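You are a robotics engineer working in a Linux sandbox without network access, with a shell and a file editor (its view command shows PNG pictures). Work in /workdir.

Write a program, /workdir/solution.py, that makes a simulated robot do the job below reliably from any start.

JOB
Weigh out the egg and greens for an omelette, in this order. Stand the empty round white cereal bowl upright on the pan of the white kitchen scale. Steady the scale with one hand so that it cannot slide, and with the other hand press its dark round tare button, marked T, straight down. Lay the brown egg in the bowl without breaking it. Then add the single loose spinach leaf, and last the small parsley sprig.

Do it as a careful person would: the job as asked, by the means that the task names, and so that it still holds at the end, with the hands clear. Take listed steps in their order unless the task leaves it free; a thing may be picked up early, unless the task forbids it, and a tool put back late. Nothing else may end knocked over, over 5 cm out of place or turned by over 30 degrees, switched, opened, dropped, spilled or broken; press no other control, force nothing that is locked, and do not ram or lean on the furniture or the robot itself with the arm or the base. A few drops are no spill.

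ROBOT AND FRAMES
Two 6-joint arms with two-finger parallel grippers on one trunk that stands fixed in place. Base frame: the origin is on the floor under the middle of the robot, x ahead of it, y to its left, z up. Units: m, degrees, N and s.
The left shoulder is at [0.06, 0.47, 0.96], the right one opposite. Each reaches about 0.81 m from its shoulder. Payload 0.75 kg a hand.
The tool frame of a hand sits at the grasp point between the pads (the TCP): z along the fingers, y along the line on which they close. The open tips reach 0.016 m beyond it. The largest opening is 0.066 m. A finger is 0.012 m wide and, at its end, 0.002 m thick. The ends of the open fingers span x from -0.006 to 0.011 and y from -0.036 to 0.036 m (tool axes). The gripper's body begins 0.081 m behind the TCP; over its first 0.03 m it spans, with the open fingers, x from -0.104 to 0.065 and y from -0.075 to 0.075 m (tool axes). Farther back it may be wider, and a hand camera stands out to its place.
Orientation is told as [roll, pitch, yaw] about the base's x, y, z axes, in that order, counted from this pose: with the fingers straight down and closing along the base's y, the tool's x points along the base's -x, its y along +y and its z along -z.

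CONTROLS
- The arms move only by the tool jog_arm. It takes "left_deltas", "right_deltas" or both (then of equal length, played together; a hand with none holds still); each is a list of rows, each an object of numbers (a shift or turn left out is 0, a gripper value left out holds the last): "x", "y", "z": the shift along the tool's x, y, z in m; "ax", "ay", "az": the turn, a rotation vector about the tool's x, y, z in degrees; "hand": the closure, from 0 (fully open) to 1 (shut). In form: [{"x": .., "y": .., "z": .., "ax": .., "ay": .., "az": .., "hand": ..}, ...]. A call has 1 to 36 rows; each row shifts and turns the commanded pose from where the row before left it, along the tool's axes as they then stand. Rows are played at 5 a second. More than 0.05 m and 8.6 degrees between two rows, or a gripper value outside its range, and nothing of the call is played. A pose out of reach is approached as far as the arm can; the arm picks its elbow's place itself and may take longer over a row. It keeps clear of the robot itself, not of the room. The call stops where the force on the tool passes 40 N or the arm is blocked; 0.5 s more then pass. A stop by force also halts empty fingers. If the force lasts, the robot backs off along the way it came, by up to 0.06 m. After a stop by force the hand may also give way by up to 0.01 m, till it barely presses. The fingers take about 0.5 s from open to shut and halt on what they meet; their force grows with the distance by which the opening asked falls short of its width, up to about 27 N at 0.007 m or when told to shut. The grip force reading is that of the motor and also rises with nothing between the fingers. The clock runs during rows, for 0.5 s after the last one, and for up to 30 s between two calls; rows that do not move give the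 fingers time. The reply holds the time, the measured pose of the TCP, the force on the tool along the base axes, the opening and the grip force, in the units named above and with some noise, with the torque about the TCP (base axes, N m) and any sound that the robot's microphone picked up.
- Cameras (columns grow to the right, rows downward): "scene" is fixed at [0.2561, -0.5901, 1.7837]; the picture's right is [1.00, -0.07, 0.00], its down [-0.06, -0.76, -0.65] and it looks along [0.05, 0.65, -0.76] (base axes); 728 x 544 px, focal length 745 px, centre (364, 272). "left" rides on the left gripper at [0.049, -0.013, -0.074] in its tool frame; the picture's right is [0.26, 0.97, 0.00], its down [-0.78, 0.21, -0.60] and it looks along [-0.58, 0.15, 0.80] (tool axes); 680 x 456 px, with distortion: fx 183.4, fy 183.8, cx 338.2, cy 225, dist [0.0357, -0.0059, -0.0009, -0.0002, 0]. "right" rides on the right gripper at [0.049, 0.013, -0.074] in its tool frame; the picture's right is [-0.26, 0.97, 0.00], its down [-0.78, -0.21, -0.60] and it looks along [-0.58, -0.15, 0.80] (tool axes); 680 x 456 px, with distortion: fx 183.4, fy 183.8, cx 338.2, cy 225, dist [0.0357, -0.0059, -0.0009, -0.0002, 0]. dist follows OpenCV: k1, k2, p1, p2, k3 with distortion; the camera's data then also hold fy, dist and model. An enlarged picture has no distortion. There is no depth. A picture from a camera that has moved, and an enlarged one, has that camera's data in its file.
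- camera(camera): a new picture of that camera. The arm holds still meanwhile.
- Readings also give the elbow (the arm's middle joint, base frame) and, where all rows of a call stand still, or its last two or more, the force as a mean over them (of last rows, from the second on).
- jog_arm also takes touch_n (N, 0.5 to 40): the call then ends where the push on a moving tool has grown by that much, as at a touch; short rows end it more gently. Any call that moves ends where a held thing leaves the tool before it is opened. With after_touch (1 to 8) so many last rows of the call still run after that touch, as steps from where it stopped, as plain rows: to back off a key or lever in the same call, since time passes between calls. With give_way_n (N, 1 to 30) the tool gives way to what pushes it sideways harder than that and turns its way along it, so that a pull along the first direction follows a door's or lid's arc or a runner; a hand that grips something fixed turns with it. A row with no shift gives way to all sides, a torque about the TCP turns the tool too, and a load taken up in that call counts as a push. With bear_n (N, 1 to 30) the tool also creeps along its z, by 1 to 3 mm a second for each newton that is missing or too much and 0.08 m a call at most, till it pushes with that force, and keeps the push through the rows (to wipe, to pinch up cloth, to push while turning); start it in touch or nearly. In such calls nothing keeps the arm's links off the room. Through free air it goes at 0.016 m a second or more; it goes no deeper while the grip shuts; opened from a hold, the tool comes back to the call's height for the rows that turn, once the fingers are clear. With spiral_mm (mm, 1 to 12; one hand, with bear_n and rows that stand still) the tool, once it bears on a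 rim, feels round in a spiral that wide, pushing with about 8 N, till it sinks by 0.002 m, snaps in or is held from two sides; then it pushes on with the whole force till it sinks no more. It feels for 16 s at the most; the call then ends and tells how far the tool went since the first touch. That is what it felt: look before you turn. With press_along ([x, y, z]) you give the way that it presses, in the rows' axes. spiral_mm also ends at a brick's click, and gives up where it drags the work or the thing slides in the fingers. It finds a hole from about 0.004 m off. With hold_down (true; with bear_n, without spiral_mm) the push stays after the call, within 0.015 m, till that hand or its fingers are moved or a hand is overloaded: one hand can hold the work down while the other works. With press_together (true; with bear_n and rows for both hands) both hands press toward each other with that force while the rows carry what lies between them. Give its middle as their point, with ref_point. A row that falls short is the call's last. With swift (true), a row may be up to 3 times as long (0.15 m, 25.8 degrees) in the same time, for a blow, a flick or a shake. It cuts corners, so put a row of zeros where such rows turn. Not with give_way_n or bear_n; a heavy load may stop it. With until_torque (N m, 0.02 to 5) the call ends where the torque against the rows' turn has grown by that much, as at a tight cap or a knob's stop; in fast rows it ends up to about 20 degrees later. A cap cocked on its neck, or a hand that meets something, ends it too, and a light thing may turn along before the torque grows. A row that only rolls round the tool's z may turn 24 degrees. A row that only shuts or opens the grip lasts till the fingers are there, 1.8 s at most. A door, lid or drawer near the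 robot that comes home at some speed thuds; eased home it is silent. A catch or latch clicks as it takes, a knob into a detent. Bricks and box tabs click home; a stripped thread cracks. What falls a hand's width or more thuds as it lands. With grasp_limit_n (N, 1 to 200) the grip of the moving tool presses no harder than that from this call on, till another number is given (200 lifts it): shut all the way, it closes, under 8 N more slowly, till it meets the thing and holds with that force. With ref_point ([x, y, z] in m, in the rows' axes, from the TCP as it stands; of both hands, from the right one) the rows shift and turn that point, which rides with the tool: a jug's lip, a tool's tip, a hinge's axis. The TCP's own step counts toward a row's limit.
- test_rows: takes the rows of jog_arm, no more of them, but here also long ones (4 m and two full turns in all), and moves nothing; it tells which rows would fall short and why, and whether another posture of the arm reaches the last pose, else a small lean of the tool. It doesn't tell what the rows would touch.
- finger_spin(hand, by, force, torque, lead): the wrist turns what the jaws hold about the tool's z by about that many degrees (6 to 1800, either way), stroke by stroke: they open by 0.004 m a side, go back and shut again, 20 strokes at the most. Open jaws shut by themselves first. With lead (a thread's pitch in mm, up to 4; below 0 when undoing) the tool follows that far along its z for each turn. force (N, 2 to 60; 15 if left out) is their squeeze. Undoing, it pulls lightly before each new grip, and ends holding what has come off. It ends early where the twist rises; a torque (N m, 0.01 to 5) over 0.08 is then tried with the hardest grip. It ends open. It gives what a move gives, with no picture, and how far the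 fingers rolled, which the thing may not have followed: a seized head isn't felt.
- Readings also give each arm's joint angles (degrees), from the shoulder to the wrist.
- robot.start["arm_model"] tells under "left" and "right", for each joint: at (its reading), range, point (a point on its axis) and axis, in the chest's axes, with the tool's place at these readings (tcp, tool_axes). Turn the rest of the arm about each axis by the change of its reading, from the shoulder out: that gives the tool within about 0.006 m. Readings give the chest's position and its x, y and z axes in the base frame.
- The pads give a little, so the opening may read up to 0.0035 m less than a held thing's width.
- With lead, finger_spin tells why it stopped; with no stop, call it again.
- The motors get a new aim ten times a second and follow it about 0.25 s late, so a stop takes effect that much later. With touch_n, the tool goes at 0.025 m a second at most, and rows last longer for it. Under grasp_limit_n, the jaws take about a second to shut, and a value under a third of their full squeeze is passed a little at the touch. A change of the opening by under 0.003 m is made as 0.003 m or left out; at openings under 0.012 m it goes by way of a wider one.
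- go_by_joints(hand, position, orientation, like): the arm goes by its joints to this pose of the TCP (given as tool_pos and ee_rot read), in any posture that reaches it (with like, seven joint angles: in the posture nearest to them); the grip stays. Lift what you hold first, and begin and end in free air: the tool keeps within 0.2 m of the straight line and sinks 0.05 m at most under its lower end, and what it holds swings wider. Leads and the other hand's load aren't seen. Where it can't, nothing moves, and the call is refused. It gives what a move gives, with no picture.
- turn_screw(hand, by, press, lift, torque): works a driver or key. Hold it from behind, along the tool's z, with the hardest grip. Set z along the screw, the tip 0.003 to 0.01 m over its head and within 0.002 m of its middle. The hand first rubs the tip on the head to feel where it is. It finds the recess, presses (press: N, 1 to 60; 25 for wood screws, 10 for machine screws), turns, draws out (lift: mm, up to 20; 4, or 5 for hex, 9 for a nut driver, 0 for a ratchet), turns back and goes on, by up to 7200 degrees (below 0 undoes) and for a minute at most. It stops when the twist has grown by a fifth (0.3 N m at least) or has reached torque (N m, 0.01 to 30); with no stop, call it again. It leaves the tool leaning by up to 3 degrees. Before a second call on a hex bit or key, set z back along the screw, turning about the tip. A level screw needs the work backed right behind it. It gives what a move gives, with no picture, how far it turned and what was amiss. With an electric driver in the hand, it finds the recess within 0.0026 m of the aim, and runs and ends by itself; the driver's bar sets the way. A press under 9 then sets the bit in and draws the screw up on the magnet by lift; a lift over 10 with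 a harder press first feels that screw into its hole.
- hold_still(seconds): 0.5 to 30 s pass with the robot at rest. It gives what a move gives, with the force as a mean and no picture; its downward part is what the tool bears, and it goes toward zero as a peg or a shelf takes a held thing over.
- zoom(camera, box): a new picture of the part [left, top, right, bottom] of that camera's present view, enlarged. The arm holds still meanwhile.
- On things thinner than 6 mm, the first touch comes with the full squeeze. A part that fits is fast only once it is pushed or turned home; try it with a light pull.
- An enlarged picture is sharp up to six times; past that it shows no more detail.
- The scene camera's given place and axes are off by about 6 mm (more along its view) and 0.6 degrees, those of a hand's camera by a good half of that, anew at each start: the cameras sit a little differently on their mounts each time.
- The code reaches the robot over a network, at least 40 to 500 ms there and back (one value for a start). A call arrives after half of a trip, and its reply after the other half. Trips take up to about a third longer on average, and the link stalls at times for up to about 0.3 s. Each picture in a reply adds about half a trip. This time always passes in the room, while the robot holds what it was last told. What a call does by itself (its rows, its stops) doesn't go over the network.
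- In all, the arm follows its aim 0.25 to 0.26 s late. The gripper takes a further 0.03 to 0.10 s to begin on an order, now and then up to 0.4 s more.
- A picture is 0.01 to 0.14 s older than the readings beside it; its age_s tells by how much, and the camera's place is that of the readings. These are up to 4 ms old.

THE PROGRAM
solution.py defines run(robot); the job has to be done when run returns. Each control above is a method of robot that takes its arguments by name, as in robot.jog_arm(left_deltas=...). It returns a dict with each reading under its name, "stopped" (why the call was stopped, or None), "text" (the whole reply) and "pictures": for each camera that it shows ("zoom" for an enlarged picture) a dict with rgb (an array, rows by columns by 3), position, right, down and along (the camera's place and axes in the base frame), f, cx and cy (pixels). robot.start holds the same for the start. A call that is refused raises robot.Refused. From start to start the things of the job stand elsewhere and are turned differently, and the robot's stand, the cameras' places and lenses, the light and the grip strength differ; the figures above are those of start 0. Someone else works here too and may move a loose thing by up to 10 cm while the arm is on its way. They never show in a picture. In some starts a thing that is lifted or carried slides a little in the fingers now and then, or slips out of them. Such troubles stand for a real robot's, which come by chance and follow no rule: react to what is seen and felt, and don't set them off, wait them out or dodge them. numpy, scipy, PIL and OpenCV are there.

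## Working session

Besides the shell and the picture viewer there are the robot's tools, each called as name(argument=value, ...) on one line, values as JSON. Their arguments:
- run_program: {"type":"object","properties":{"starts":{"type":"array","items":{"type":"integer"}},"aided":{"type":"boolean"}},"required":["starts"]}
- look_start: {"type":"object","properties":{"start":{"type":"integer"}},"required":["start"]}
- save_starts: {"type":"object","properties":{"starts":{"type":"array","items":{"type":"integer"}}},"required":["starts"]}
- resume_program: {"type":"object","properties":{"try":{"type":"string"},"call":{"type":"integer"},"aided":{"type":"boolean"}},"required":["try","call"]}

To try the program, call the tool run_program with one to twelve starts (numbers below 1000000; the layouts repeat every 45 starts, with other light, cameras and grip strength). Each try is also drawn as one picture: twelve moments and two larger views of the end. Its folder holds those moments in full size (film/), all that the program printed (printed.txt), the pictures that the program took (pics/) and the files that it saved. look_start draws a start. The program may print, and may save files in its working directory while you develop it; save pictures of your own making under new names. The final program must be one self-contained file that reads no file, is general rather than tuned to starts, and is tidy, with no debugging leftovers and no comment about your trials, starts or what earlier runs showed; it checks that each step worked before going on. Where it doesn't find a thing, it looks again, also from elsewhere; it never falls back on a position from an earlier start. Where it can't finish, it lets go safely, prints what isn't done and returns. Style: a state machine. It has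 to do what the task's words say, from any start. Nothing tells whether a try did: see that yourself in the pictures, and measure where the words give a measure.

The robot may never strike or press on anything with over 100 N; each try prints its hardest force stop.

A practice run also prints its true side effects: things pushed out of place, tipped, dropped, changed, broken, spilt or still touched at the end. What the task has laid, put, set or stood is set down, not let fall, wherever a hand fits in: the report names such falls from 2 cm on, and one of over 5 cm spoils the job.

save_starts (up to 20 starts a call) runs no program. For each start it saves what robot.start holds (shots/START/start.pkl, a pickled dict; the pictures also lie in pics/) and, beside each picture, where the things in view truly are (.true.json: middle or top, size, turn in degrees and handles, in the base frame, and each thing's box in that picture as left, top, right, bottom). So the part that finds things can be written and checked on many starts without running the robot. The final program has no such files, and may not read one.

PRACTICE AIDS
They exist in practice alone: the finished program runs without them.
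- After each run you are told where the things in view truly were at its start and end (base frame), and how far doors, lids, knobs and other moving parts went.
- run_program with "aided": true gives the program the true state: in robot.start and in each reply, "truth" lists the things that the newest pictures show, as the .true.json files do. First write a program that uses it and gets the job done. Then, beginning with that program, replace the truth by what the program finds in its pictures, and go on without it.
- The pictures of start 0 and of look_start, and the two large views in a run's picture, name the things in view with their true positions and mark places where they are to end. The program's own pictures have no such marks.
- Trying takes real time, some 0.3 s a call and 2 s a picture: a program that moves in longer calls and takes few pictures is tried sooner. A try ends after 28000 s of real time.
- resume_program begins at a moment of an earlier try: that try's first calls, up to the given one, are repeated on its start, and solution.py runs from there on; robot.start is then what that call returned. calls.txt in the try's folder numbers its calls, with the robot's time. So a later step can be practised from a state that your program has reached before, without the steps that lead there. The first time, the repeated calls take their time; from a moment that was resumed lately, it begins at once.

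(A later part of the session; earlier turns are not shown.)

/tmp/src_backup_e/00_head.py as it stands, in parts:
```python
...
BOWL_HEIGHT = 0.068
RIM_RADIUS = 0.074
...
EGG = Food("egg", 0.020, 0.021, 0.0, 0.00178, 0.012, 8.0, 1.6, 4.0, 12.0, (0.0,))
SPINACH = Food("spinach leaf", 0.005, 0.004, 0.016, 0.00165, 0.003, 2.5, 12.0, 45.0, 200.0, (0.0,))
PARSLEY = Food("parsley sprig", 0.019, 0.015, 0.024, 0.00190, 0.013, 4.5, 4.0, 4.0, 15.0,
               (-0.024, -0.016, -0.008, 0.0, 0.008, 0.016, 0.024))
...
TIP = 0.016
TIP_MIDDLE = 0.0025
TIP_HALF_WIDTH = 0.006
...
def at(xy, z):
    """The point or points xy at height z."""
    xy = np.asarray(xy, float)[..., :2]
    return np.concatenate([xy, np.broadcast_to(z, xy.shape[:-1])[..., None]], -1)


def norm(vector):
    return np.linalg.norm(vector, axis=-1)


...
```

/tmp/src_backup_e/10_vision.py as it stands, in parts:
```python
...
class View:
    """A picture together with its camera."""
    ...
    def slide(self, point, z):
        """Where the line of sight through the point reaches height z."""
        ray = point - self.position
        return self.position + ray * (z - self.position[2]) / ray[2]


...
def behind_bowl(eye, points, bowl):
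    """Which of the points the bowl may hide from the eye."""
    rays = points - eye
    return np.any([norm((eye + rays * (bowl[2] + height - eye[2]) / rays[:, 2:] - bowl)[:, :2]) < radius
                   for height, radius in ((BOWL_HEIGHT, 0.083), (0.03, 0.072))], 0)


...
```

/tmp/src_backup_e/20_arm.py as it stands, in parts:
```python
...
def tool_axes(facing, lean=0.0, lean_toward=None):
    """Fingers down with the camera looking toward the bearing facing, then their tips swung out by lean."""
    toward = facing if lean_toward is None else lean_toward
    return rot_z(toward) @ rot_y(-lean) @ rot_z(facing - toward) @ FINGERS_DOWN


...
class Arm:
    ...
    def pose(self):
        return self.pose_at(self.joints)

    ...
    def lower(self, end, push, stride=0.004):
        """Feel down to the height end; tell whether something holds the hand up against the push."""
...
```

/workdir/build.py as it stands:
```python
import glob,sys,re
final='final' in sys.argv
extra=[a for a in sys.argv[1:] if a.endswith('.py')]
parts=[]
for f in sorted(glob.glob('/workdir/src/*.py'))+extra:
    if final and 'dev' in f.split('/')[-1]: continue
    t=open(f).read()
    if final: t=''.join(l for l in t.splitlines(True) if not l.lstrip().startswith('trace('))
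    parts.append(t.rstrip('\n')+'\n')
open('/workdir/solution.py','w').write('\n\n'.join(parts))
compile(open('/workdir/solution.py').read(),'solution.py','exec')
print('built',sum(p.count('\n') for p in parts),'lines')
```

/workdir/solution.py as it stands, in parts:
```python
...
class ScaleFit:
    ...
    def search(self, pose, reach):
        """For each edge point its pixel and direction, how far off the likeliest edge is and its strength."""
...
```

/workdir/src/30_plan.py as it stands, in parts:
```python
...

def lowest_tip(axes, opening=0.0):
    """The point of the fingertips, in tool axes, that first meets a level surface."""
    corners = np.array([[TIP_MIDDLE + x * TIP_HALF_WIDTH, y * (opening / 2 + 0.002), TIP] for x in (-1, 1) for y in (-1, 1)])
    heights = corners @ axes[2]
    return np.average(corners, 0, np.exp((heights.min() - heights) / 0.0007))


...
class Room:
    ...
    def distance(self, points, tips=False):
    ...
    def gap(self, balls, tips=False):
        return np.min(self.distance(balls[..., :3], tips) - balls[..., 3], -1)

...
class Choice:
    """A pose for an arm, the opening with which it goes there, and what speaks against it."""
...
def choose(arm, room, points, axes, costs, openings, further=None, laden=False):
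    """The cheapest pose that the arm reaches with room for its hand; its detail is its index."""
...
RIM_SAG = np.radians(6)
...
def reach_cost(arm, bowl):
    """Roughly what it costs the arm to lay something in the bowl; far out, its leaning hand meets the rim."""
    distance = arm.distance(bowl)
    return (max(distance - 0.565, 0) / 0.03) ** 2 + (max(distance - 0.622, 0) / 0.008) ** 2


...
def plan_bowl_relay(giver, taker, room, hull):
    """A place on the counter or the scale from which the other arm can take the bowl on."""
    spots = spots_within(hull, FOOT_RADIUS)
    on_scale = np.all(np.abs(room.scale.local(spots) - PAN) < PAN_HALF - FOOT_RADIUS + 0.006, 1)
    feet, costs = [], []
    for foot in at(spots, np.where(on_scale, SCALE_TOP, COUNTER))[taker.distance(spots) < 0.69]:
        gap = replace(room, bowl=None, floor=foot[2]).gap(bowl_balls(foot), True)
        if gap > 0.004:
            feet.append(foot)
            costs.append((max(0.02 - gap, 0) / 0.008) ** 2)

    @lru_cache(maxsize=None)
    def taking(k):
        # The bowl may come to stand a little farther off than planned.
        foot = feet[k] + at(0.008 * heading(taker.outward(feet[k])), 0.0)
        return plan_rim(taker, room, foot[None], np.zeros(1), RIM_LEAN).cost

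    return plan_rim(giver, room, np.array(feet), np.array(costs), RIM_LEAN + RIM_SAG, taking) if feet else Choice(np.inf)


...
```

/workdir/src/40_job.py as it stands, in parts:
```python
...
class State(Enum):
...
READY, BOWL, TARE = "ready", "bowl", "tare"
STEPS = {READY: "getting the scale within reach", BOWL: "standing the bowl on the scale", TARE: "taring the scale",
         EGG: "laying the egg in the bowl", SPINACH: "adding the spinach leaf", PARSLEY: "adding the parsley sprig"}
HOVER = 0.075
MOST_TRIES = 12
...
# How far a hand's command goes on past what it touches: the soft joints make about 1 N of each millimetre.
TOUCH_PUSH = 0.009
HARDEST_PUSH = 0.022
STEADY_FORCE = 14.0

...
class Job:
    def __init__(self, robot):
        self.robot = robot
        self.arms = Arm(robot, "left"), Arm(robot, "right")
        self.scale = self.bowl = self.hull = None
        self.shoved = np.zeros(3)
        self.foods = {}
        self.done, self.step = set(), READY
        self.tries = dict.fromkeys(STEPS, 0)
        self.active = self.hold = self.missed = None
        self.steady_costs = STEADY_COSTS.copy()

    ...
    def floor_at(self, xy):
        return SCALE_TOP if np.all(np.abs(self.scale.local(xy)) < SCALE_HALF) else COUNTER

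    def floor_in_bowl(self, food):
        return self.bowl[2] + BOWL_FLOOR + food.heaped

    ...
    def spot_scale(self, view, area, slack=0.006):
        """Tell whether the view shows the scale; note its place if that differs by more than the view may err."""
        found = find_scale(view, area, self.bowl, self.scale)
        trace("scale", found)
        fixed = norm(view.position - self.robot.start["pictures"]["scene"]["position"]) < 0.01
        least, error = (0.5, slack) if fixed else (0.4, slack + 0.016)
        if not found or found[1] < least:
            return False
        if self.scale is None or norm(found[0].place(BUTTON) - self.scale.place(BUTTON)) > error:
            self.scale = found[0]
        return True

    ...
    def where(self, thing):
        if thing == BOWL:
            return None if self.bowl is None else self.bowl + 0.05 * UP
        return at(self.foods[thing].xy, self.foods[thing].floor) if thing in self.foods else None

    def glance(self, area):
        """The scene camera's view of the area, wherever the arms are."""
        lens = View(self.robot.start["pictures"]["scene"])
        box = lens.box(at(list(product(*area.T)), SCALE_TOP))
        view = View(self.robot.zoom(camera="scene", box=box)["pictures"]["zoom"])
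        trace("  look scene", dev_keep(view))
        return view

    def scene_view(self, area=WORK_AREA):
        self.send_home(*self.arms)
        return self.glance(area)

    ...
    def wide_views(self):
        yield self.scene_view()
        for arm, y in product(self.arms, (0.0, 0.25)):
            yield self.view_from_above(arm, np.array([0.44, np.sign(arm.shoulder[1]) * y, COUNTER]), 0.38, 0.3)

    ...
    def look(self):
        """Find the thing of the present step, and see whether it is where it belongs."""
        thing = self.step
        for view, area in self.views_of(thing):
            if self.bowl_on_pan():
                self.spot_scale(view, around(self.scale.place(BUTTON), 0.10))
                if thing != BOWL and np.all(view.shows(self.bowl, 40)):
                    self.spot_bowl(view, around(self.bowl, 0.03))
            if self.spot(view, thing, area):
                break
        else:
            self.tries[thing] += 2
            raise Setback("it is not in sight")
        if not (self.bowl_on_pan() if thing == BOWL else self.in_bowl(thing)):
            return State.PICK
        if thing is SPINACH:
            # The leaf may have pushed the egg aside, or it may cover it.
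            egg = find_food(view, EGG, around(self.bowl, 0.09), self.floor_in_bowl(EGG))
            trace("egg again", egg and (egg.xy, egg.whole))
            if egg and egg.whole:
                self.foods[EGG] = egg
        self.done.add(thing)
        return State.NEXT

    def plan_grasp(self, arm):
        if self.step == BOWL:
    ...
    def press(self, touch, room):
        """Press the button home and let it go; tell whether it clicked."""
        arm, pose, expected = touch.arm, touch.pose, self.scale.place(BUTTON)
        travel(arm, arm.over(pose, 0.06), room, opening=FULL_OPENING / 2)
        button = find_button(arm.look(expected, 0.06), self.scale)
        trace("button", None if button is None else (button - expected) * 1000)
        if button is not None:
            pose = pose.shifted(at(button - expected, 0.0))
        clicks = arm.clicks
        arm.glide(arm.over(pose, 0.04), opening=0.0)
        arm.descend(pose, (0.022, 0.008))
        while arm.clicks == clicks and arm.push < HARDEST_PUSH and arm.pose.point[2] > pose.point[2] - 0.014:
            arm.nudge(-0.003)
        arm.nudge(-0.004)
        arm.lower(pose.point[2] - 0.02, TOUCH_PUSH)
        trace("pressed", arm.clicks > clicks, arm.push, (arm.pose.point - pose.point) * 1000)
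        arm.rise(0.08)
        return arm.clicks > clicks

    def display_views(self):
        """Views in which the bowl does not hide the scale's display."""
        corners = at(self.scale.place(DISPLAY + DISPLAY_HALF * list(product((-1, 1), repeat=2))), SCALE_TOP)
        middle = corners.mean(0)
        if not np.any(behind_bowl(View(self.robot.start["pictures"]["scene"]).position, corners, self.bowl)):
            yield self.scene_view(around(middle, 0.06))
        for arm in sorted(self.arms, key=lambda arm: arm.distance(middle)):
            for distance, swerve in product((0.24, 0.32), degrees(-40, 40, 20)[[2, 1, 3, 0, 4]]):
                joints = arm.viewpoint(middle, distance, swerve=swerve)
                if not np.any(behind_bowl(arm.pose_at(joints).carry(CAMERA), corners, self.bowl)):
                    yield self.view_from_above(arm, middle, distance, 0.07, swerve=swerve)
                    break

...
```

```bash
cd /workdir && python3 - <<'E'
p='src/40_job.py';t=open(p).read()
t=t.replace("TOUCH_PUSH = 0.009\n","TOUCH_PUSH = 0.009\nFIRM_PUSH = 0.012\n")
t=t.replace("arm.lower(pose.point[2] - 0.02, TOUCH_PUSH)","arm.lower(pose.point[2] - 0.025, FIRM_PUSH)")
open(p,'w').write(t)
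E
cat src/10_vision.py; python3 -m pyflakes --version; python3 -m pycodestyle --version
```

```text
# ---------------------------------------------------------------- pictures

def blur(image, sigma):
    return cv2.GaussianBlur(image, (0, 0), sigma)


def disc(radius):
    size = 2 * max(1, int(round(radius))) + 1
    return cv2.getStructuringElement(cv2.MORPH_ELLIPSE, (size, size))


def morph(mask, operation, radius):
    return cv2.morphologyEx(mask.astype(np.uint8), operation, disc(radius)) > 0


def sample(image, pixels, outside=0.0):
    return ndimage.map_coordinates(image, [pixels[..., 1], pixels[..., 0]], order=1, cval=outside)


class View:
    """A picture together with its camera."""

    def __init__(self, picture):
        self.rgb = picture["rgb"]
        self.position = np.array(picture["position"], float)
        u, _, vt = np.linalg.svd([picture["right"], picture["down"], picture["along"]])
        self.axes = u @ vt
        self.focal = np.array([picture["f"], picture.get("fy", picture["f"])], float)
        self.middle = np.array([picture["cx"], picture["cy"]], float)
        self.distortion = np.array(picture.get("dist", np.zeros(5)), float)
        self.size = np.array(self.rgb.shape[1::-1])

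    def project(self, points):
        local = (np.asarray(points) - self.position) @ self.axes.T
        depth = np.maximum(local[..., 2], 1e-4)
        x, y = local[..., 0] / depth, local[..., 1] / depth
        k1, k2, p1, p2, k3 = self.distortion
        r2 = np.minimum(x * x + y * y, 6.0)
        gain = 1 + r2 * (k1 + r2 * (k2 + r2 * k3))
        bent = [x * gain + 2 * p1 * x * y + p2 * (r2 + 2 * x * x),
                y * gain + p1 * (r2 + 2 * y * y) + 2 * p2 * x * y]
        return np.stack(bent, -1) * self.focal + self.middle

    def shows(self, points, margin=0):
        pixels = self.project(points)
        return np.all((pixels >= margin) & (pixels <= self.size - 1 - margin), -1)

    def box(self, points):
        """The part of the picture that holds the points, or None if that is next to nothing."""
        pixels = np.clip(self.project(points), 0, self.size)
        low, high = pixels.min(0), pixels.max(0)
        return [float(v) for v in (*low, *high)] if np.all(high - low > 24) else None

    def slide(self, point, z):
        """Where the line of sight through the point reaches height z."""
        ray = point - self.position
        return self.position + ray * (z - self.position[2]) / ray[2]


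class Plan:
    """A view redrawn from above on the level plane at height z, with the counter's white as 1."""

    def __init__(self, view, area, z, step=0.001):
        self.view, self.z, self.step = view, z, step
        self.origin = np.array(area[0], float)
        xs, ys = (np.arange(area[0][i], area[1][i], step) for i in (0, 1))
        self.xy = np.stack(np.meshgrid(xs, ys), -1)
        pixels = view.project(at(self.xy, z))
        self.seen = np.all((pixels >= 1) & (pixels <= view.size - 2), -1)
        pixels = np.clip(pixels, -1, view.size).astype(np.float32)
        rgb = view.rgb.astype(np.float32)
        middle = at(np.mean(area, 0), z)
        pixels_per_step = view.focal[0] * step / norm(middle - view.position)
        if pixels_per_step > 1.3:
            rgb = blur(rgb, 0.4 * pixels_per_step)
        rgb = cv2.remap(rgb, pixels[..., 0], pixels[..., 1], cv2.INTER_LINEAR,
                        borderMode=cv2.BORDER_REPLICATE)
        self.rgb = rgb / self._white(rgb)
        red, green, blue = np.moveaxis(blur(self.rgb, 0.0006 / step), -1, 0)
        self.light = self.rgb.mean(-1)
        self.value = np.maximum(red, green)
        self.colour = (self.value - blue) / (self.value + 0.08) * self.seen
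        self.greenness = (green - red) / (self.value + 0.08)
        self.hidden = ~self.seen | self._robot()

    def _white(self, rgb):
        pixels = rgb[::3, ::3][self.seen[::3, ::3]]
        pixels = pixels[(pixels.min(1) > 0.7 * pixels.max(1)) & (pixels.max(1) > 90)]
        if len(pixels) < 30:
            return np.full(3, 200.0, np.float32)
        light = pixels.mean(1)
        low, high = np.percentile(light, [55, 90])
        return pixels[(light >= low) & (light <= high)].mean(0)

    def _robot(self):
        dark = (self.value < 0.45) & (self.colour < 0.15) & self.seen
        labels, count = ndimage.label(dark)
        large = np.bincount(labels.ravel(), minlength=count + 1) * self.step ** 2 > 0.0007
        large[labels[morph(~self.seen, cv2.MORPH_DILATE, 1)]] = True
        large[0] = False
        return morph(large[labels], cv2.MORPH_DILATE, 0.002 / self.step)

    def pick(self, image, xy, outside=0.0):
        return sample(image.astype(np.float32), (np.asarray(xy) - self.origin) / self.step, outside)


def around(xy, reach):
    return np.array([xy[:2] - reach, xy[:2] + reach])


# ---------------------------------------------------------------- finding the food

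@dataclass
class Sighting:
    xy: np.ndarray
    angle: float        # direction of its longer side
    length: float
    width: float
    whole: bool         # nothing hides a part of it
    outline: np.ndarray  # points that it covers, stalk included
    balls: np.ndarray    # middles and radii of balls that fill it
    floor: float         # height of what it lies on

    def moved(self, xy, angle, floor):
        """The same thing turned by the angle and laid elsewhere."""
        spin = rot_z(angle)[:2, :2].T
        balls = np.c_[(self.balls[:, :2] - self.xy) @ spin + xy, self.balls[:, 2:] + [floor - self.floor, 0.0]]
        return replace(self, xy=xy, angle=self.angle + angle, outline=(self.outline - self.xy) @ spin + xy,
                       balls=balls, floor=floor)


def fill_with_balls(plan, mask, thickest):
    depth = ndimage.distance_transform_edt(mask)[mask] * plan.step
    points, balls = plan.xy[mask], []
    while len(points) and len(balls) < 24:
        k = np.argmax(depth)
        radius = np.clip(depth[k], 0.003, thickest)
        balls.append([*points[k], plan.z, radius])
        left = norm(points - points[k]) > radius + 0.005
        points, depth = points[left], depth[left]
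    return np.array(balls)


def food_mask(plan, food):
    coloured = plan.colour > 0.19
    if food is EGG:
        return ndimage.binary_fill_holes(coloured & (plan.greenness < -0.03) & (plan.greenness > -0.36))
    green = (plan.colour > 0.24) & (plan.greenness > -0.01) & (plan.value > 0.1)
    core = morph(green, cv2.MORPH_ERODE, 0.002 / plan.step).astype(np.float32)
    # In light and in shade, spinach is a yellower green than parsley.
    red_share, green_share = (blur(core * plan.rgb[..., k], 0.004 / plan.step) for k in (0, 1))
    spinach = (green_share > 0.005) & (red_share > 0.79 * green_share)
    return green & (spinach if food is SPINACH else ~spinach)


def find_food(view, food, area, floor=COUNTER, step=0.001):
    """The best match for the food within the area, taken to lie at height floor, or None."""
    plan = Plan(view, area, floor + food.middle, step)
    mask = food_mask(plan, food)
    solid = morph(morph(mask, cv2.MORPH_CLOSE, 0.0015 / step), cv2.MORPH_OPEN, 0.004 / step)
    groups, count = ndimage.label(morph(solid, cv2.MORPH_DILATE, (0.006 if food is PARSLEY else 0.001) / step))
    best, least = None, np.inf
    for label in range(1, count + 1):
        blob = solid & (groups == label)
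        body = plan.xy[blob]
        xy = body.mean(0)
        # Seen at a slant, the thing's height stretches its outline along the line of sight.
        slant = (xy - view.position[:2]) / (view.position[2] - plan.z)
        stretch = food.half_height ** 2 / 4 * np.outer(slant, slant)
        spread = np.cov(body.T)
        variances, directions = np.linalg.eigh(spread - stretch)
        width, length = 4 * np.sqrt(np.maximum(variances, 1e-6))
        expected = food.area * np.sqrt(1 + np.pi * food.half_height ** 2 / food.area * (slant @ slant))
        share = len(body) * step ** 2 / expected
        if not 0.25 < share < 1.9 or length > (0.115 if food is PARSLEY else 0.085):
            continue
        near = morph(blob, cv2.MORPH_DILATE, 0.003 / step)
        rim = morph(blob, cv2.MORPH_DILATE, 0.012 / step) & ~morph(blob, cv2.MORPH_DILATE, 0.005 / step)
        edge = np.ones_like(blob)
        edge[1:-1, 1:-1] = plan.hidden[1:-1, 1:-1]
        cut = np.count_nonzero(near & edge) * step ** 2 > 2e-5
        misfit = abs(np.log(share)) + 3 * np.mean(mask[rim]) + 0.2 * cut
        if misfit < min(least, 1.7):
            parts, _ = ndimage.label(morph(mask, cv2.MORPH_DILATE, 0.002 / step))
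            outline = blob | mask & np.isin(parts, parts[blob & mask])
            best, least = Sighting(xy, bearing(directions[:, 1]), length, width, share > 0.6 and not cut,
                                   plan.xy[outline], fill_with_balls(plan, outline, food.half_height), floor), misfit
    return best


# ---------------------------------------------------------------- finding the bowl

def rim_strength(plan, centres, radii):
    """How much the circles with these centres and radii look like the bright rim."""
    spokes = heading(np.linspace(0, 2 * np.pi, 120, endpoint=False))
    light = blur(np.log(plan.light + 0.05), 0.0007 / plan.step)
    covered = morph(plan.hidden | (plan.colour > 0.2), cv2.MORPH_DILATE, 0.003 / plan.step)
    circles = centres[:, None] + radii[:, None, None] * spokes
    inner, top, outer = (plan.pick(light, circles + offset * spokes) for offset in (-0.004, 0.0, 0.004))
    seen = plan.pick(covered, circles, 1.0) < 0.5
    ridge = 0.6 * np.tanh((top - inner) / 0.035) + 0.4 * np.tanh((top - outer) / 0.035)
    return (ridge * seen).sum(1) / np.maximum(seen.sum(1), 70)


def find_bowl(view, area, floor=COUNTER):
    """The middle of the upright bowl within the area and the strength of the match, or None."""
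    z, step = floor + BOWL_HEIGHT, 0.0015
    plan = Plan(view, [area[0] - 0.085, area[1] + 0.085], z, step)
    light = np.log(plan.light + 0.05)
    fine = blur(light, 0.8) - blur(light, 3.0)
    slope = cv2.Sobel(fine, cv2.CV_32F, 1, 0) + 1j * cv2.Sobel(fine, cv2.CV_32F, 0, 1)
    size = np.abs(slope) + 1e-6
    weight = size / (size + 0.04) * ~morph(plan.hidden | (plan.colour > 0.2), cv2.MORPH_DILATE, 2)
    offsets = np.arange(-54, 55) * step
    spoke = offsets[None, :] + 1j * offsets[:, None] + 1e-9
    inner, outer = (np.exp(-0.5 * ((np.abs(spoke) - r) / 0.0013) ** 2)
                    for r in (RIM_RADIUS - 0.002, RIM_RADIUS + 0.002))
    votes = 0.0
    for power, ring in ((1, inner - 0.5 * outer), (2, 0.5 * (inner + outer))):
        field, kernel = weight * (slope / size) ** power, ring * (spoke / np.abs(spoke)) ** power
        for part in (np.real, np.imag):
            votes = votes + cv2.filter2D(part(field).astype(np.float32), -1, part(kernel).astype(np.float32),
                                         borderType=cv2.BORDER_CONSTANT)
    votes[np.any((plan.xy < area[0]) | (plan.xy > area[1]), -1)] = 0
    peaks = (votes == ndimage.maximum_filter(votes, 15)) & (votes > 0.6 * votes.max()) & (votes > 0)
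    # From close by, a small error in the camera's height changes the rim's apparent size.
    shifts = np.arange(-0.004, 0.0041, 0.0008)
    fits = np.array(list(product(shifts, shifts, RIM_RADIUS + np.arange(-0.0045, 0.005, 0.0015))))
    best = None
    for xy in plan.xy[peaks][np.argsort(-votes[peaks])[:3]]:
        strengths = rim_strength(Plan(view, around(xy, 0.095), z, 0.0007), xy + fits[:, :2], fits[:, 2])
        if best is None or strengths.max() > best[1]:
            best = xy + fits[np.argmax(strengths), :2], strengths.max()
    return best


def behind_bowl(eye, points, bowl):
    """Which of the points the bowl may hide from the eye."""
    rays = points - eye
    return np.any([norm((eye + rays * (bowl[2] + height - eye[2]) / rays[:, 2:] - bowl)[:, :2]) < radius
                   for height, radius in ((BOWL_HEIGHT, 0.083), (0.03, 0.072))], 0)


# ---------------------------------------------------------------- finding the scale

@dataclass
class Scale:
    xy: np.ndarray
    angle: float

    def place(self, uv):
        return self.xy + np.asarray(uv) @ rot_z(self.angle)[:2, :2].T

    def local(self, xy):
        return (np.asarray(xy)[..., :2] - self.xy) @ rot_z(self.angle)[:2, :2]

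    def corners(self, margin=0.0):
        return at(self.place((SCALE_HALF + margin) * [[1, 1], [1, -1], [-1, -1], [-1, 1]]), SCALE_TOP)


def box_edges(middle, half, corner, spacing):
    """Points along a rectangle's straight sides, and the outward directions there."""
    points, normals = [], []
    for axis in (0, 1):
        reach = half[1 - axis] - corner
        for side in (-1, 1):
            normal = side * np.eye(2)[axis]
            for along in np.linspace(-reach, reach, int(2 * reach / spacing) + 1):
                points.append(middle + normal * half + along * np.eye(2)[1 - axis])
                normals.append(normal)
    return np.array(points), np.array(normals)


def scale_edges():
    """The scale's edges about the middle of its face: points, outward directions and kinds."""
    spokes = heading(np.linspace(0, 2 * np.pi, 20, endpoint=False))
    parts = {"outline": box_edges(np.zeros(2), SCALE_HALF, 0.022, 0.006),
             "display": box_edges(DISPLAY, DISPLAY_HALF, 0.003, 0.0035),
             "button": (BUTTON + BUTTON_RADIUS * spokes, spokes)}
    kinds = np.concatenate([[kind] * len(points) for kind, (points, _) in parts.items()])
    points, normals = (at(np.vstack([part[i] for part in parts.values()]), 0.0) for i in (0, 1))
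    return points, normals, kinds


class ScaleFit:
    """Fits the scale's edges to a view. A pose is the middle of its face and a rotation vector."""

    POINTS, NORMALS, KINDS = scale_edges()

    def __init__(self, view, angle, bowl=None):
        self.view, self.base, self.bowl = view, rot_z(angle), bowl
        rgb = np.log(view.rgb.astype(np.float32) + 8)
        self.light = blur(rgb.mean(-1), 0.9)
        self.green = blur(rgb[..., 1] - rgb[..., 0], 1.2)
        white = np.percentile(self.light, 90)
        dark = morph(self.light < white - 0.8, cv2.MORPH_OPEN, 2)
        labels, _ = ndimage.label(dark)
        border = np.concatenate([labels[0], labels[-1], labels[:, 0], labels[:, -1]])
        coloured = blur(rgb[..., :2].max(-1) - rgb[..., 2], 1.2) > 0.4
        self.covered = morph(np.isin(labels, border[border > 0]) | coloured, cv2.MORPH_DILATE, 4).astype(np.float32)

    def edges(self, pose):
        axes = turn(pose[3:]) @ self.base
        points, normals = self.POINTS @ axes.T + pose[:3], self.NORMALS @ axes.T
        facing = np.sum((self.view.position - points) * normals, -1) > 0
        rise = np.where(self.KINDS == "button", np.where(facing, 0.0, BUTTON_TOP - SCALE_TOP),
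                        np.where((self.KINDS == "outline") & facing, -SCALE_SLAB, 0.0))
        return points + rise[:, None] * axes[:, 2], normals

    def search(self, pose, reach):
        """For each edge point its pixel and direction, how far off the likeliest edge is and its strength."""
        points, normals = self.edges(pose)
        pixels = self.view.project(points)
        along = self.view.project(points + 0.001 * np.cross(UP, normals)) - pixels
        across = along[:, ::-1] * [1, -1] / (norm(along)[:, None] + 1e-9)
        across *= np.sign(np.sum((self.view.project(points + 0.001 * normals) - pixels) * across, -1))[:, None]
        offsets = np.arange(-reach - 1, reach + 1.1, 0.5)
        line = pixels[:, None] + offsets[None, :, None] * across[:, None]
        light, green = (v[:, 4:] - v[:, :-4] for v in (sample(self.light, line), sample(self.green, line)))
        kinds = self.KINDS[:, None]
        strength = np.where(kinds == "outline", -0.6 * light - 2 * green,
                            np.where(kinds == "display", 0.3 * np.clip(light, -0.3, 0.1) - 2 * green, 0.4 * light))
        offsets = offsets[2:-2]
        best = np.argmax(strength * np.exp(-0.3 * (offsets / reach) ** 2), 1)
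        clear = sample(self.covered, line, 1.0).max(1) < 0.5
        if self.bowl is not None:
            clear &= ~behind_bowl(self.view.position, points, self.bowl)
        return pixels, across, offsets[best], strength[np.arange(len(best)), best] * clear

    def score(self, pose, reach=0.001):
        """The share of the edges that are found within reach of where the pose puts them."""
        return np.mean(np.clip(self.search(pose, self.in_pixels(pose, reach))[3] / 0.04, 0, 1))

    def in_pixels(self, pose, length):
        depth = max((pose[:3] - self.view.position) @ self.view.axes[2], 0.05)
        return max(1.5, round(2 * length * self.view.focal[0] / depth) / 2)

    def refine(self, pose, slack, reaches):
        """The fitted pose and its covariance. slack tells how far each of its numbers may stray; 0 pins it."""
        basis = np.diag(slack)[:, slack > 0]
        values = np.zeros(basis.shape[1])
        for length in reaches:
            reach = self.in_pixels(pose, length)
            pixels, across, offset, strength = self.search(pose + basis @ values, reach)
            weight = np.clip(strength / 0.03, 0, 1) * (strength > 0.008)
            target = pixels + across * offset[:, None]

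            def residuals(v):
                miss = np.sum((self.view.project(self.edges(pose + basis @ v)[0]) - target) * across, -1)
                return np.concatenate([miss * weight, 0.5 * v])

            result = least_squares(residuals, values, loss="cauchy", f_scale=reach / 3, max_nfev=8)
            values = result.x
        # Neighbouring edge points err together, so each counts as known to a few pixels only.
        information = result.jac.T @ result.jac / 2.5 ** 2 + 0.01 * np.eye(len(values))
        return pose + basis @ values, basis @ np.linalg.inv(information) @ basis.T


def dark_spots(plan):
    """How dark the plan is against its surroundings, and the button-like spots in it, best first."""
    white = blur(cv2.morphologyEx(blur(plan.light, 1.0), cv2.MORPH_CLOSE, disc(18)), 4.0)
    dark = (np.clip(1 - plan.light / (white + 1e-3), 0, 1) * (plan.colour < 0.2) * ~plan.hidden).astype(np.float32)
    radius = norm(np.stack(np.meshgrid(*[np.arange(-17, 18)] * 2), -1))
    spot, ring = radius < 8, (radius > 13) & (radius < 17)
    match = cv2.filter2D(dark, -1, (spot / spot.sum() - 1.5 * ring / ring.sum()).astype(np.float32))
    peaks = (match == ndimage.maximum_filter(match, 21)) & (match > 0.2)
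    return dark, sorted(zip(plan.xy[peaks], match[peaks]), key=lambda pair: -pair[1])


def guesses_by_button(plan):
    """Poses of the scale that a dark round button with a display beside it suggests, best first."""
    dark, spots = dark_spots(plan)
    edge, outward = box_edges(DISPLAY - BUTTON, DISPLAY_HALF, 0.005, 0.005)
    tint = np.clip(plan.greenness, -0.2, 0.2) * (plan.colour < 0.2) * 3 + np.minimum(dark, 0.25)
    angles = np.radians(np.arange(0, 360, 2.0))
    turns = np.stack([rot_z(a)[:2, :2].T for a in angles])
    guesses = []
    for xy, match in spots:
        inside, outside = (plan.pick(tint, xy + (edge + d * outward) @ turns) for d in (-0.004, 0.005))
        contrast = np.clip(inside - outside, -0.3, 0.3).mean(1)
        k = np.argmax(contrast)
        if contrast[k] > 0.06:
            guesses.append((contrast[k] + 0.3 * match, Scale(xy - BUTTON @ turns[k], angles[k])))
    return [scale for _, scale in sorted(guesses, key=lambda guess: -guess[0])[:3]]


def guesses_by_display(plan):
    """Poses of the scale that a pale green patch of the display's size suggests."""
    glass = (plan.greenness > 0.06) & (plan.colour < 0.24) & ~plan.hidden
    labels, count = ndimage.label(morph(morph(glass, cv2.MORPH_CLOSE, 5), cv2.MORPH_OPEN, 4))
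    for label in range(1, count + 1):
        patch = plan.xy[labels == label]
        if 0.7 < len(patch) * plan.step ** 2 / np.prod(2 * DISPLAY_HALF) < 1.4:
            across = bearing(np.linalg.eigh(np.cov(patch.T))[1][:, 0])
            for angle in (across, across + np.pi):
                yield Scale(patch.mean(0) - rot_z(angle)[:2, :2] @ DISPLAY, angle)


def find_scale(view, area, bowl=None, known=None):
    """The scale, lying flat with its button or display within the area, and the strength of the match; or None."""
    plan = Plan(view, area, SCALE_TOP + 0.001)
    best = None
    for guess in chain([known] if known else [], guesses_by_button(plan), guesses_by_display(plan)):
        fit = ScaleFit(view, guess.angle, bowl)
        pose, _ = fit.refine(np.r_[guess.xy, SCALE_TOP, 0, 0, 0], np.array([0.01, 0.01, 0, 0, 0, 0.1]),
                             (0.008, 0.005, 0.003, 0.0015))
        score = fit.score(pose)
        if best is None or score > best[1]:
            best = Scale(pose[:2], guess.angle + pose[5]), score
    return best


def sight_scale(view, scale, bowl=None):
    """Where the known scale seems to be in a view whose camera may be some degrees off.

    Gives the pose, its covariance and the strength of the match.
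    """
    fit = ScaleFit(view, scale.angle, bowl)
    middle, button = at(scale.xy, SCALE_TOP), at(scale.place(BUTTON), SCALE_TOP + 0.001)
    starts = [np.r_[middle, 0, 0, 0]]
    for xy, _ in dark_spots(Plan(view, around(button, 0.11), button[2]))[1][:3]:
        expected, seen = (ray / norm(ray) for ray in (button - view.position, at(xy, button[2]) - view.position))
        swings = [turn(seen * roll) @ turn(np.cross(expected, seen)) for roll in np.radians(np.arange(-10, 11, 2))]
        poses = [np.r_[view.position + swing @ (middle - view.position), turn_of(swing)] for swing in swings]
        starts += sorted(poses, key=lambda pose: -fit.score(pose, 0.004))[:2]
    slack = np.array([0.015, 0.015, 0.015, 0.05, 0.05, 0.05])
    fits = [fit.refine(start, slack, (0.008, 0.005, 0.003, 0.002, 0.0015)) for start in starts]
    return max(((pose, covariance, fit.score(pose)) for pose, covariance in fits), key=lambda result: result[2])


def find_button(view, scale):
    """The tare button near where it is expected, or None."""
    expected = scale.place(BUTTON)
    plan = Plan(view, around(expected, 0.05), BUTTON_TOP - 0.001)
    dark, spots = dark_spots(plan)
    for xy, _ in spots:
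        if norm(xy - expected) < 0.025:
            blob = morph(dark > 0.4, cv2.MORPH_CLOSE, 4) & (norm(plan.xy - xy) < 1.5 * BUTTON_RADIUS)
            if 0.7 < blob.sum() * plan.step ** 2 / (np.pi * BUTTON_RADIUS ** 2) < 1.5:
                return plan.xy[blob].mean(0)
    return None


def text_length(view, scale):
    """How far the text on the scale's display runs, or None if the whole display is not in view."""
    step = 0.0005
    us, vs = (np.arange(-half, half, step) for half in DISPLAY_HALF + 0.009)
    pixels = view.project(at(scale.place(DISPLAY + np.stack(np.meshgrid(us, vs), -1)), SCALE_TOP))
    red, green = (blur(np.log(sample(view.rgb[..., k].astype(np.float32), pixels) + 8), 1.0) for k in (0, 1))
    tint = green - red - np.percentile((green - red)[green > np.percentile(green, 70)], 30)
    labels, count = ndimage.label(morph(tint > 0.06, cv2.MORPH_OPEN, 1))
    if not count:
        return None
    outline = cv2.convexHull(np.argwhere(labels.T == 1 + np.argmax(np.bincount(labels.ravel())[1:])).astype(np.int32))
    glass = cv2.fillConvexPoly(np.zeros(labels.shape, np.uint8), outline, 1) > 0
    share = glass.sum() * step ** 2 / np.prod(2 * DISPLAY_HALF)
    glass = morph(glass, cv2.MORPH_ERODE, 2)
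    ink = glass & (green < np.median(green[glass]) - 0.35) if 0.82 < share < 1.3 else np.zeros_like(glass)
    written = vs[ink.sum(1) > 1]
    trace("text", share, np.ptp(written) if len(written) else None)
    return np.ptp(written) if len(written) else None


def find_mount(view, tcp, axes, opening):
    """How far the hand's camera sits from its given place (tool axes), told by the open fingertips; or None."""
    step = 0.0002
    xs, ys = np.arange(-0.016, 0.028, step), np.arange(0.0, 0.058, step)
    corners = []
    for side in (-1, 1):
        points = at(np.stack(np.meshgrid(xs, side * ys), -1), TIP) @ axes.T + tcp
        value = sample(blur(view.rgb.max(-1).astype(np.float32), 0.6), view.project(points))
        finger_level, back_level = np.percentile(value, [8, 70])
        dark = (value < finger_level + min(0.3 * (back_level - finger_level), 28)).astype(np.uint8)
        labels, count = ndimage.label(cv2.morphologyEx(dark, cv2.MORPH_OPEN, np.ones((9, 9), np.uint8)))
        if back_level < finger_level + 50 or count == 0:
            return None
        rows, columns = np.nonzero(labels == 1 + np.argmax(np.bincount(labels.ravel())[1:]))
        end = rows < rows.min() + 0.004 / step
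        if rows.min() == 0 or columns.max() == len(xs) - 1 or columns.max() - columns[end].max() > 0.001 / step:
            return None
        corners.append([xs[columns[end].max()] + 3 * step, side * (ys[rows.min()] - step)])
    corners = np.array(corners)
    camera = (view.position - tcp) @ axes
    ratio = opening / (corners[1, 1] - corners[0, 1])
    seen = at(corners.mean(0), TIP) - camera
    offset = np.array([TIP_MIDDLE + TIP_HALF_WIDTH, 0.0, TIP]) - ratio * seen - camera
    return offset if abs(corners[0, 0] - corners[1, 0]) < 0.002 and norm(offset) < 0.018 else None
python3.13: No module named pyflakes
python3.13: No module named pycodestyle
```

```bash
cd /workdir && python3 build.py final && cat > dev/lint.py <<'E'
import ast,re,collections
t=open('/workdir/solution.py').read();tree=ast.parse(t)
loads=collections.Counter()
for n in ast.walk(tree):
    if isinstance(n,ast.Name) and isinstance(n.ctx,ast.Load): loads[n.id]+=1
    if isinstance(n,ast.Attribute) and isinstance(n.ctx,ast.Load): loads[n.attr]+=1
for n in ast.walk(tree):
    if isinstance(n,(ast.FunctionDef,ast.ClassDef)) and not loads[n.name] and not n.name.startswith('__'): print('unused def',n.name)
    if isinstance(n,(ast.Import,ast.ImportFrom)):
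        for a in n.names:
            if not loads[a.asname or a.name]: print('unused import',a.name)
    if isinstance(n,ast.Name) and isinstance(n.ctx,ast.Store) and not loads[n.id] and n.id!='_': print('unused name',n.id,n.lineno)
    if isinstance(n,ast.Attribute) and isinstance(n.ctx,ast.Store) and not loads[n.attr]: print('unused attr',n.attr,n.lineno)
    if isinstance(n,ast.FunctionDef):
        l={m.id for m in ast.walk(n) if isinstance(m,ast.Name) and isinstance(m.ctx,ast.Load)}
        s={m.id for m in ast.walk(n) if isinstance(m,ast.Name) and isinstance(m.ctx,ast.Store)}|{a.arg for a in n.args.args}
        u=s-l-{'_','self'}
        if u: print('unused local',n.name,u)
for i,l in enumerate(t.splitlines(),1):
    if len(l)>120: print(i,len(l),l.strip()[:150])
    if re.search(r'trace|dev_|truth|trial|practice|open\(',l): print('??',i,l)
E
python3 dev/lint.py
```

```text
built 1954 lines
unused name name 49
1015 125 corners = np.array([[TIP_MIDDLE + x * TIP_HALF_WIDTH, y * (opening / 2 + 0.002), TIP] for x in (-1, 1) for y in (-1, 1)])
1041 126 radius, height = (np.clip(np.rint(1000 * v), 0, 139).astype(int) for v in (norm(offset[..., :2]), offset[..., 2]))
1116 124 angles = np.array([(spin, lean, swerve) for spin, lean, swerve in product(spins, leans, swerves) if lean or not swerve])
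1117 125 return np.array([tool_axes(outward + swerve + spin, lean, outward + swerve) for spin, lean, swerve in angles]), *angles.T
1121 122 """A pose in which the shut fingertips come down on one of the points at the scale; its detail is that one's index."""
1177 136 tip_drop = TIP * axes[2, 2] + TIP_MIDDLE * axes[2, 0] - TIP_HALF_WIDTH * abs(axes[2, 0]) - opening / 2 * abs(axes[2, 1])
1179 125 awkward = min(food.lean_cost * lean ** 2, 12 + 4 * lean ** 2) + food.tilt_cost * tilt ** 2 + 0.05 * spin ** 4
1235 127 return choose(arm, room, middles - axes @ middle, axes, costs + (height / (0.005 if food is EGG else 0.011)) ** 2, opening)
1252 124 direct = min((reach_cost(other, foot) + (max(other.distance(seen.xy) - 0.57, 0) / 0.04) ** 2 for other in arms))
1291 121 return plan_rim(giver, room, np.array(feet), np.array(costs), RIM_LEAN + RIM_SAG, taking) if feet else Choice(np.inf)
1493 121 finds = [(found[1], at(found[0], floor)) for found, floor in finds if found and self.floor_at(found[0]) == floor]
1507 126 if self.bowl is not None and norm(view.slide(point, self.bowl[2] + BOWL_HEIGHT)[:2] - self.bowl[:2]) < RIM_RADIUS:
1574 129 views = chain([View(self.robot.start["pictures"]["scene"])], self.wide_views()) if scale is None else [self.scene_view()]
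1748 126 if norm(self.where(thing) - place) < 0.015 and hovered.pose.gap(grasp.pose)[1] < 0.4 and (not seen or seen.whole):
```

```bash
cd /workdir && python3 - <<'E'
def sub(p,pairs):
    t=open(p).read()
    for a,b in pairs:
        assert t.count(a)==1,(p,a,t.count(a))
        t=t.replace(a,b)
    open(p,'w').write(t)
sub('src/30_plan.py',[
('''    corners = np.array([[TIP_MIDDLE + x * TIP_HALF_WIDTH, y * (opening / 2 + 0.002), TIP] for x in (-1, 1) for y in (-1, 1)])
''','''    corners = np.array([[TIP_MIDDLE + x * TIP_HALF_WIDTH, y * 0.002, TIP] for x, y in product((-1, 1), repeat=2)])
'''),
('''def lowest_tip(axes, opening=0.0):
    """The point of the fingertips, in tool axes,''','''def lowest_tip(axes):
    """The point of the shut fingertips, in tool axes,'''),
('''            radius, height = (np.clip(np.rint(1000 * v), 0, 139).astype(int) for v in (norm(offset[..., :2]), offset[..., 2]))
''','''            radius, height = np.clip(np.rint([1000 * norm(offset[..., :2]), 1000 * offset[..., 2]]), 0, 139).astype(int)
'''),
('''    angles = np.array([(spin, lean, swerve) for spin, lean, swerve in product(spins, leans, swerves) if lean or not swerve])
    return np.array([tool_axes(outward + swerve + spin, lean, outward + swerve) for spin, lean, swerve in angles]), *angles.T
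''','''    angles = [(spin, lean, swerve) for spin, lean, swerve in product(spins, leans, swerves) if lean or not swerve]
    axes = [tool_axes(outward + swerve + spin, lean, outward + swerve) for spin, lean, swerve in angles]
    return np.array(axes), *np.transpose(angles)
'''),
('''"""A pose in which the shut fingertips come down on one of the points at the scale; its detail is that one's index."""''',
 '''"""A pose in which the shut fingertips come down on one of the points; its detail is that one's index."""'''),
('''                tip_drop = TIP * axes[2, 2] + TIP_MIDDLE * axes[2, 0] - TIP_HALF_WIDTH * abs(axes[2, 0]) - opening / 2 * abs(axes[2, 1])
''','''                tip_drop = axes[2] @ [TIP_MIDDLE, 0.0, TIP] - np.abs(axes[2, :2]) @ [TIP_HALF_WIDTH, opening / 2]
'''),
('''                awkward = min(food.lean_cost * lean ** 2, 12 + 4 * lean ** 2) + food.tilt_cost * tilt ** 2 + 0.05 * spin ** 4
''','''                leaning = min(food.lean_cost * lean ** 2, 12 + 4 * lean ** 2)
                awkward = leaning + food.tilt_cost * tilt ** 2 + 0.05 * spin ** 4
'''),
('''    return choose(arm, room, middles - axes @ middle, axes, costs + (height / (0.005 if food is EGG else 0.011)) ** 2, opening)
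''','''    costs += (height / (0.005 if food is EGG else 0.011)) ** 2
    return choose(arm, room, middles - axes @ middle, axes, costs, opening)
'''),
('''            direct = min((reach_cost(other, foot) + (max(other.distance(seen.xy) - 0.57, 0) / 0.04) ** 2 for other in arms))
''','''            direct = min(reach_cost(other, foot) + (max(other.distance(seen.xy) - 0.57, 0) / 0.04) ** 2
                         for other in arms)
'''),
('''            costs.append((max(0.02 - gap, 0) / 0.008) ** 2)

''','''            costs.append((max(0.02 - gap, 0) / 0.008) ** 2)
    if not feet:
        return Choice(np.inf)

'''),
('''RIM_LEAN + RIM_SAG, taking) if feet else Choice(np.inf)''','''RIM_LEAN + RIM_SAG, taking)'''),
])
sub('src/40_job.py',[
('''        finds = [(found[1], at(found[0], floor)) for found, floor in finds if found and self.floor_at(found[0]) == floor]
''','''        finds = [(found[1], at(found[0], floor)) for found, floor in finds
                 if found and self.floor_at(found[0]) == floor]
'''),
('''            if self.bowl is not None and norm(view.slide(point, self.bowl[2] + BOWL_HEIGHT)[:2] - self.bowl[:2]) < RIM_RADIUS:
                floor = self.floor_in_bowl(food)
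''','''            if self.bowl is not None:
                through_rim = view.slide(point, self.bowl[2] + BOWL_HEIGHT)
                if norm(through_rim[:2] - self.bowl[:2]) < RIM_RADIUS:
                    floor = self.floor_in_bowl(food)
'''),
('''        views = chain([View(self.robot.start["pictures"]["scene"])], self.wide_views()) if scale is None else [self.scene_view()]
        for view in views:
''','''        for view in chain([self.first_view], self.wide_views()) if scale is None else [self.scene_view()]:
'''),
('''        self.robot = robot
        self.arms =''','''        self.robot = robot
        self.first_view = View(robot.start["pictures"]["scene"])
        self.arms ='''),
('''self.robot.start["pictures"]["scene"]["position"]) < 0.01''','''self.first_view.position) < 0.01'''),
('''        lens = View(self.robot.start["pictures"]["scene"])
        box = lens.box(''','''        box = self.first_view.box('''),
('''behind_bowl(View(self.robot.start["pictures"]["scene"]).position, corners''','''behind_bowl(self.first_view.position, corners'''),
('''            if norm(self.where(thing) - place) < 0.015 and hovered.pose.gap(grasp.pose)[1] < 0.4 and (not seen or seen.whole):
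                break
''','''            as_planned = norm(self.where(thing) - place) < 0.015 and hovered.pose.gap(grasp.pose)[1] < 0.4
            if as_planned and (not seen or seen.whole):
                break
'''),
('''        self.done.add(thing)
        return State.NEXT

    def plan_grasp''','''        self.done.add(thing)
        return State.NEXT

    def plan_grasp'''),
('''STEPS = {READY: "getting the scale within reach", BOWL: "standing the bowl on the scale", TARE: "taring the scale",
         EGG: "laying the egg in the bowl", SPINACH: "adding the spinach leaf", PARSLEY: "adding the parsley sprig"}''',
'''STEPS = {READY: "getting the scale within reach", BOWL: "standing the bowl on the scale", TARE: "taring the scale",
         EGG: f"laying the {EGG.name} in the bowl", SPINACH: f"adding the {SPINACH.name}",
         PARSLEY: f"adding the {PARSLEY.name}"}'''),
])
E
grep -n "lowest_tip(" src/*.py; python3 build.py final; python3 dev/lint.py; python3 build.py; cat dev/p3.py | head -30; time python3 dev/p3.py 1 20 33 2>&1 | cut -c1-250
```

```text
src/30_plan.py:56:def lowest_tip(axes):
src/30_plan.py:168:    tips = np.array([a @ lowest_tip(a) for a in axes])
src/30_plan.py:217:                    point = at(grip, seen.floor) - axes @ lowest_tip(axes) - 0.006 * at(axes[:, 2], 0.0)
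built 1964 lines
built 2038 lines
exec(open('/workdir/dev/p0.py').read())
def mkjob(s):
    arms,scale,bowl,seen=world(s)
    job=Job(arms[0].robot); job.scale,job.bowl,job.foods=scale,bowl,seen
    job.hull=ConvexHull(np.vstack([scale.corners()[:,:2],bowl[:2]+rings(FOOT_RADIUS)]+[f.outline for f in seen.values()]))
    return job
if __name__=='__main__':
  for s in map(int,sys.argv[1:]) if len(sys.argv)>1 else range(45):
    job=mkjob(s); t0=time.time()
    room=job.room(BOWL)
    b=cheapest([plan_bowl_on_pan(a,job.arms,room,job.foods.values()) for a in job.arms])
    if not b: print(s,'no bowl'); continue
    job.bowl=b.detail
    p=plan_tare(job.arms,job.room(),STEADY_COSTS)
    print(s,'off',((job.scale.local(b.detail)-PAN)*1000).round(),'|',say(p)+' | '+say(p.detail)+' p%d'%p.detail.detail if p else 'NONE', '%.0fs'%(time.time()-t0))
1 off [-5. 21.] | R 3.7 16° .573 | L 2.3 40° .509 p1 3s
20 off [-20. -10.] | R15.0 28° .590 | L 5.0 40° .555 p2 12s
33 off [-9.  6.] | L 9.1 36° .573 | R 3.3 56° .568 p1 4s
real	0m23.007s
user	0m21.148s
sys	0m0.625s
```

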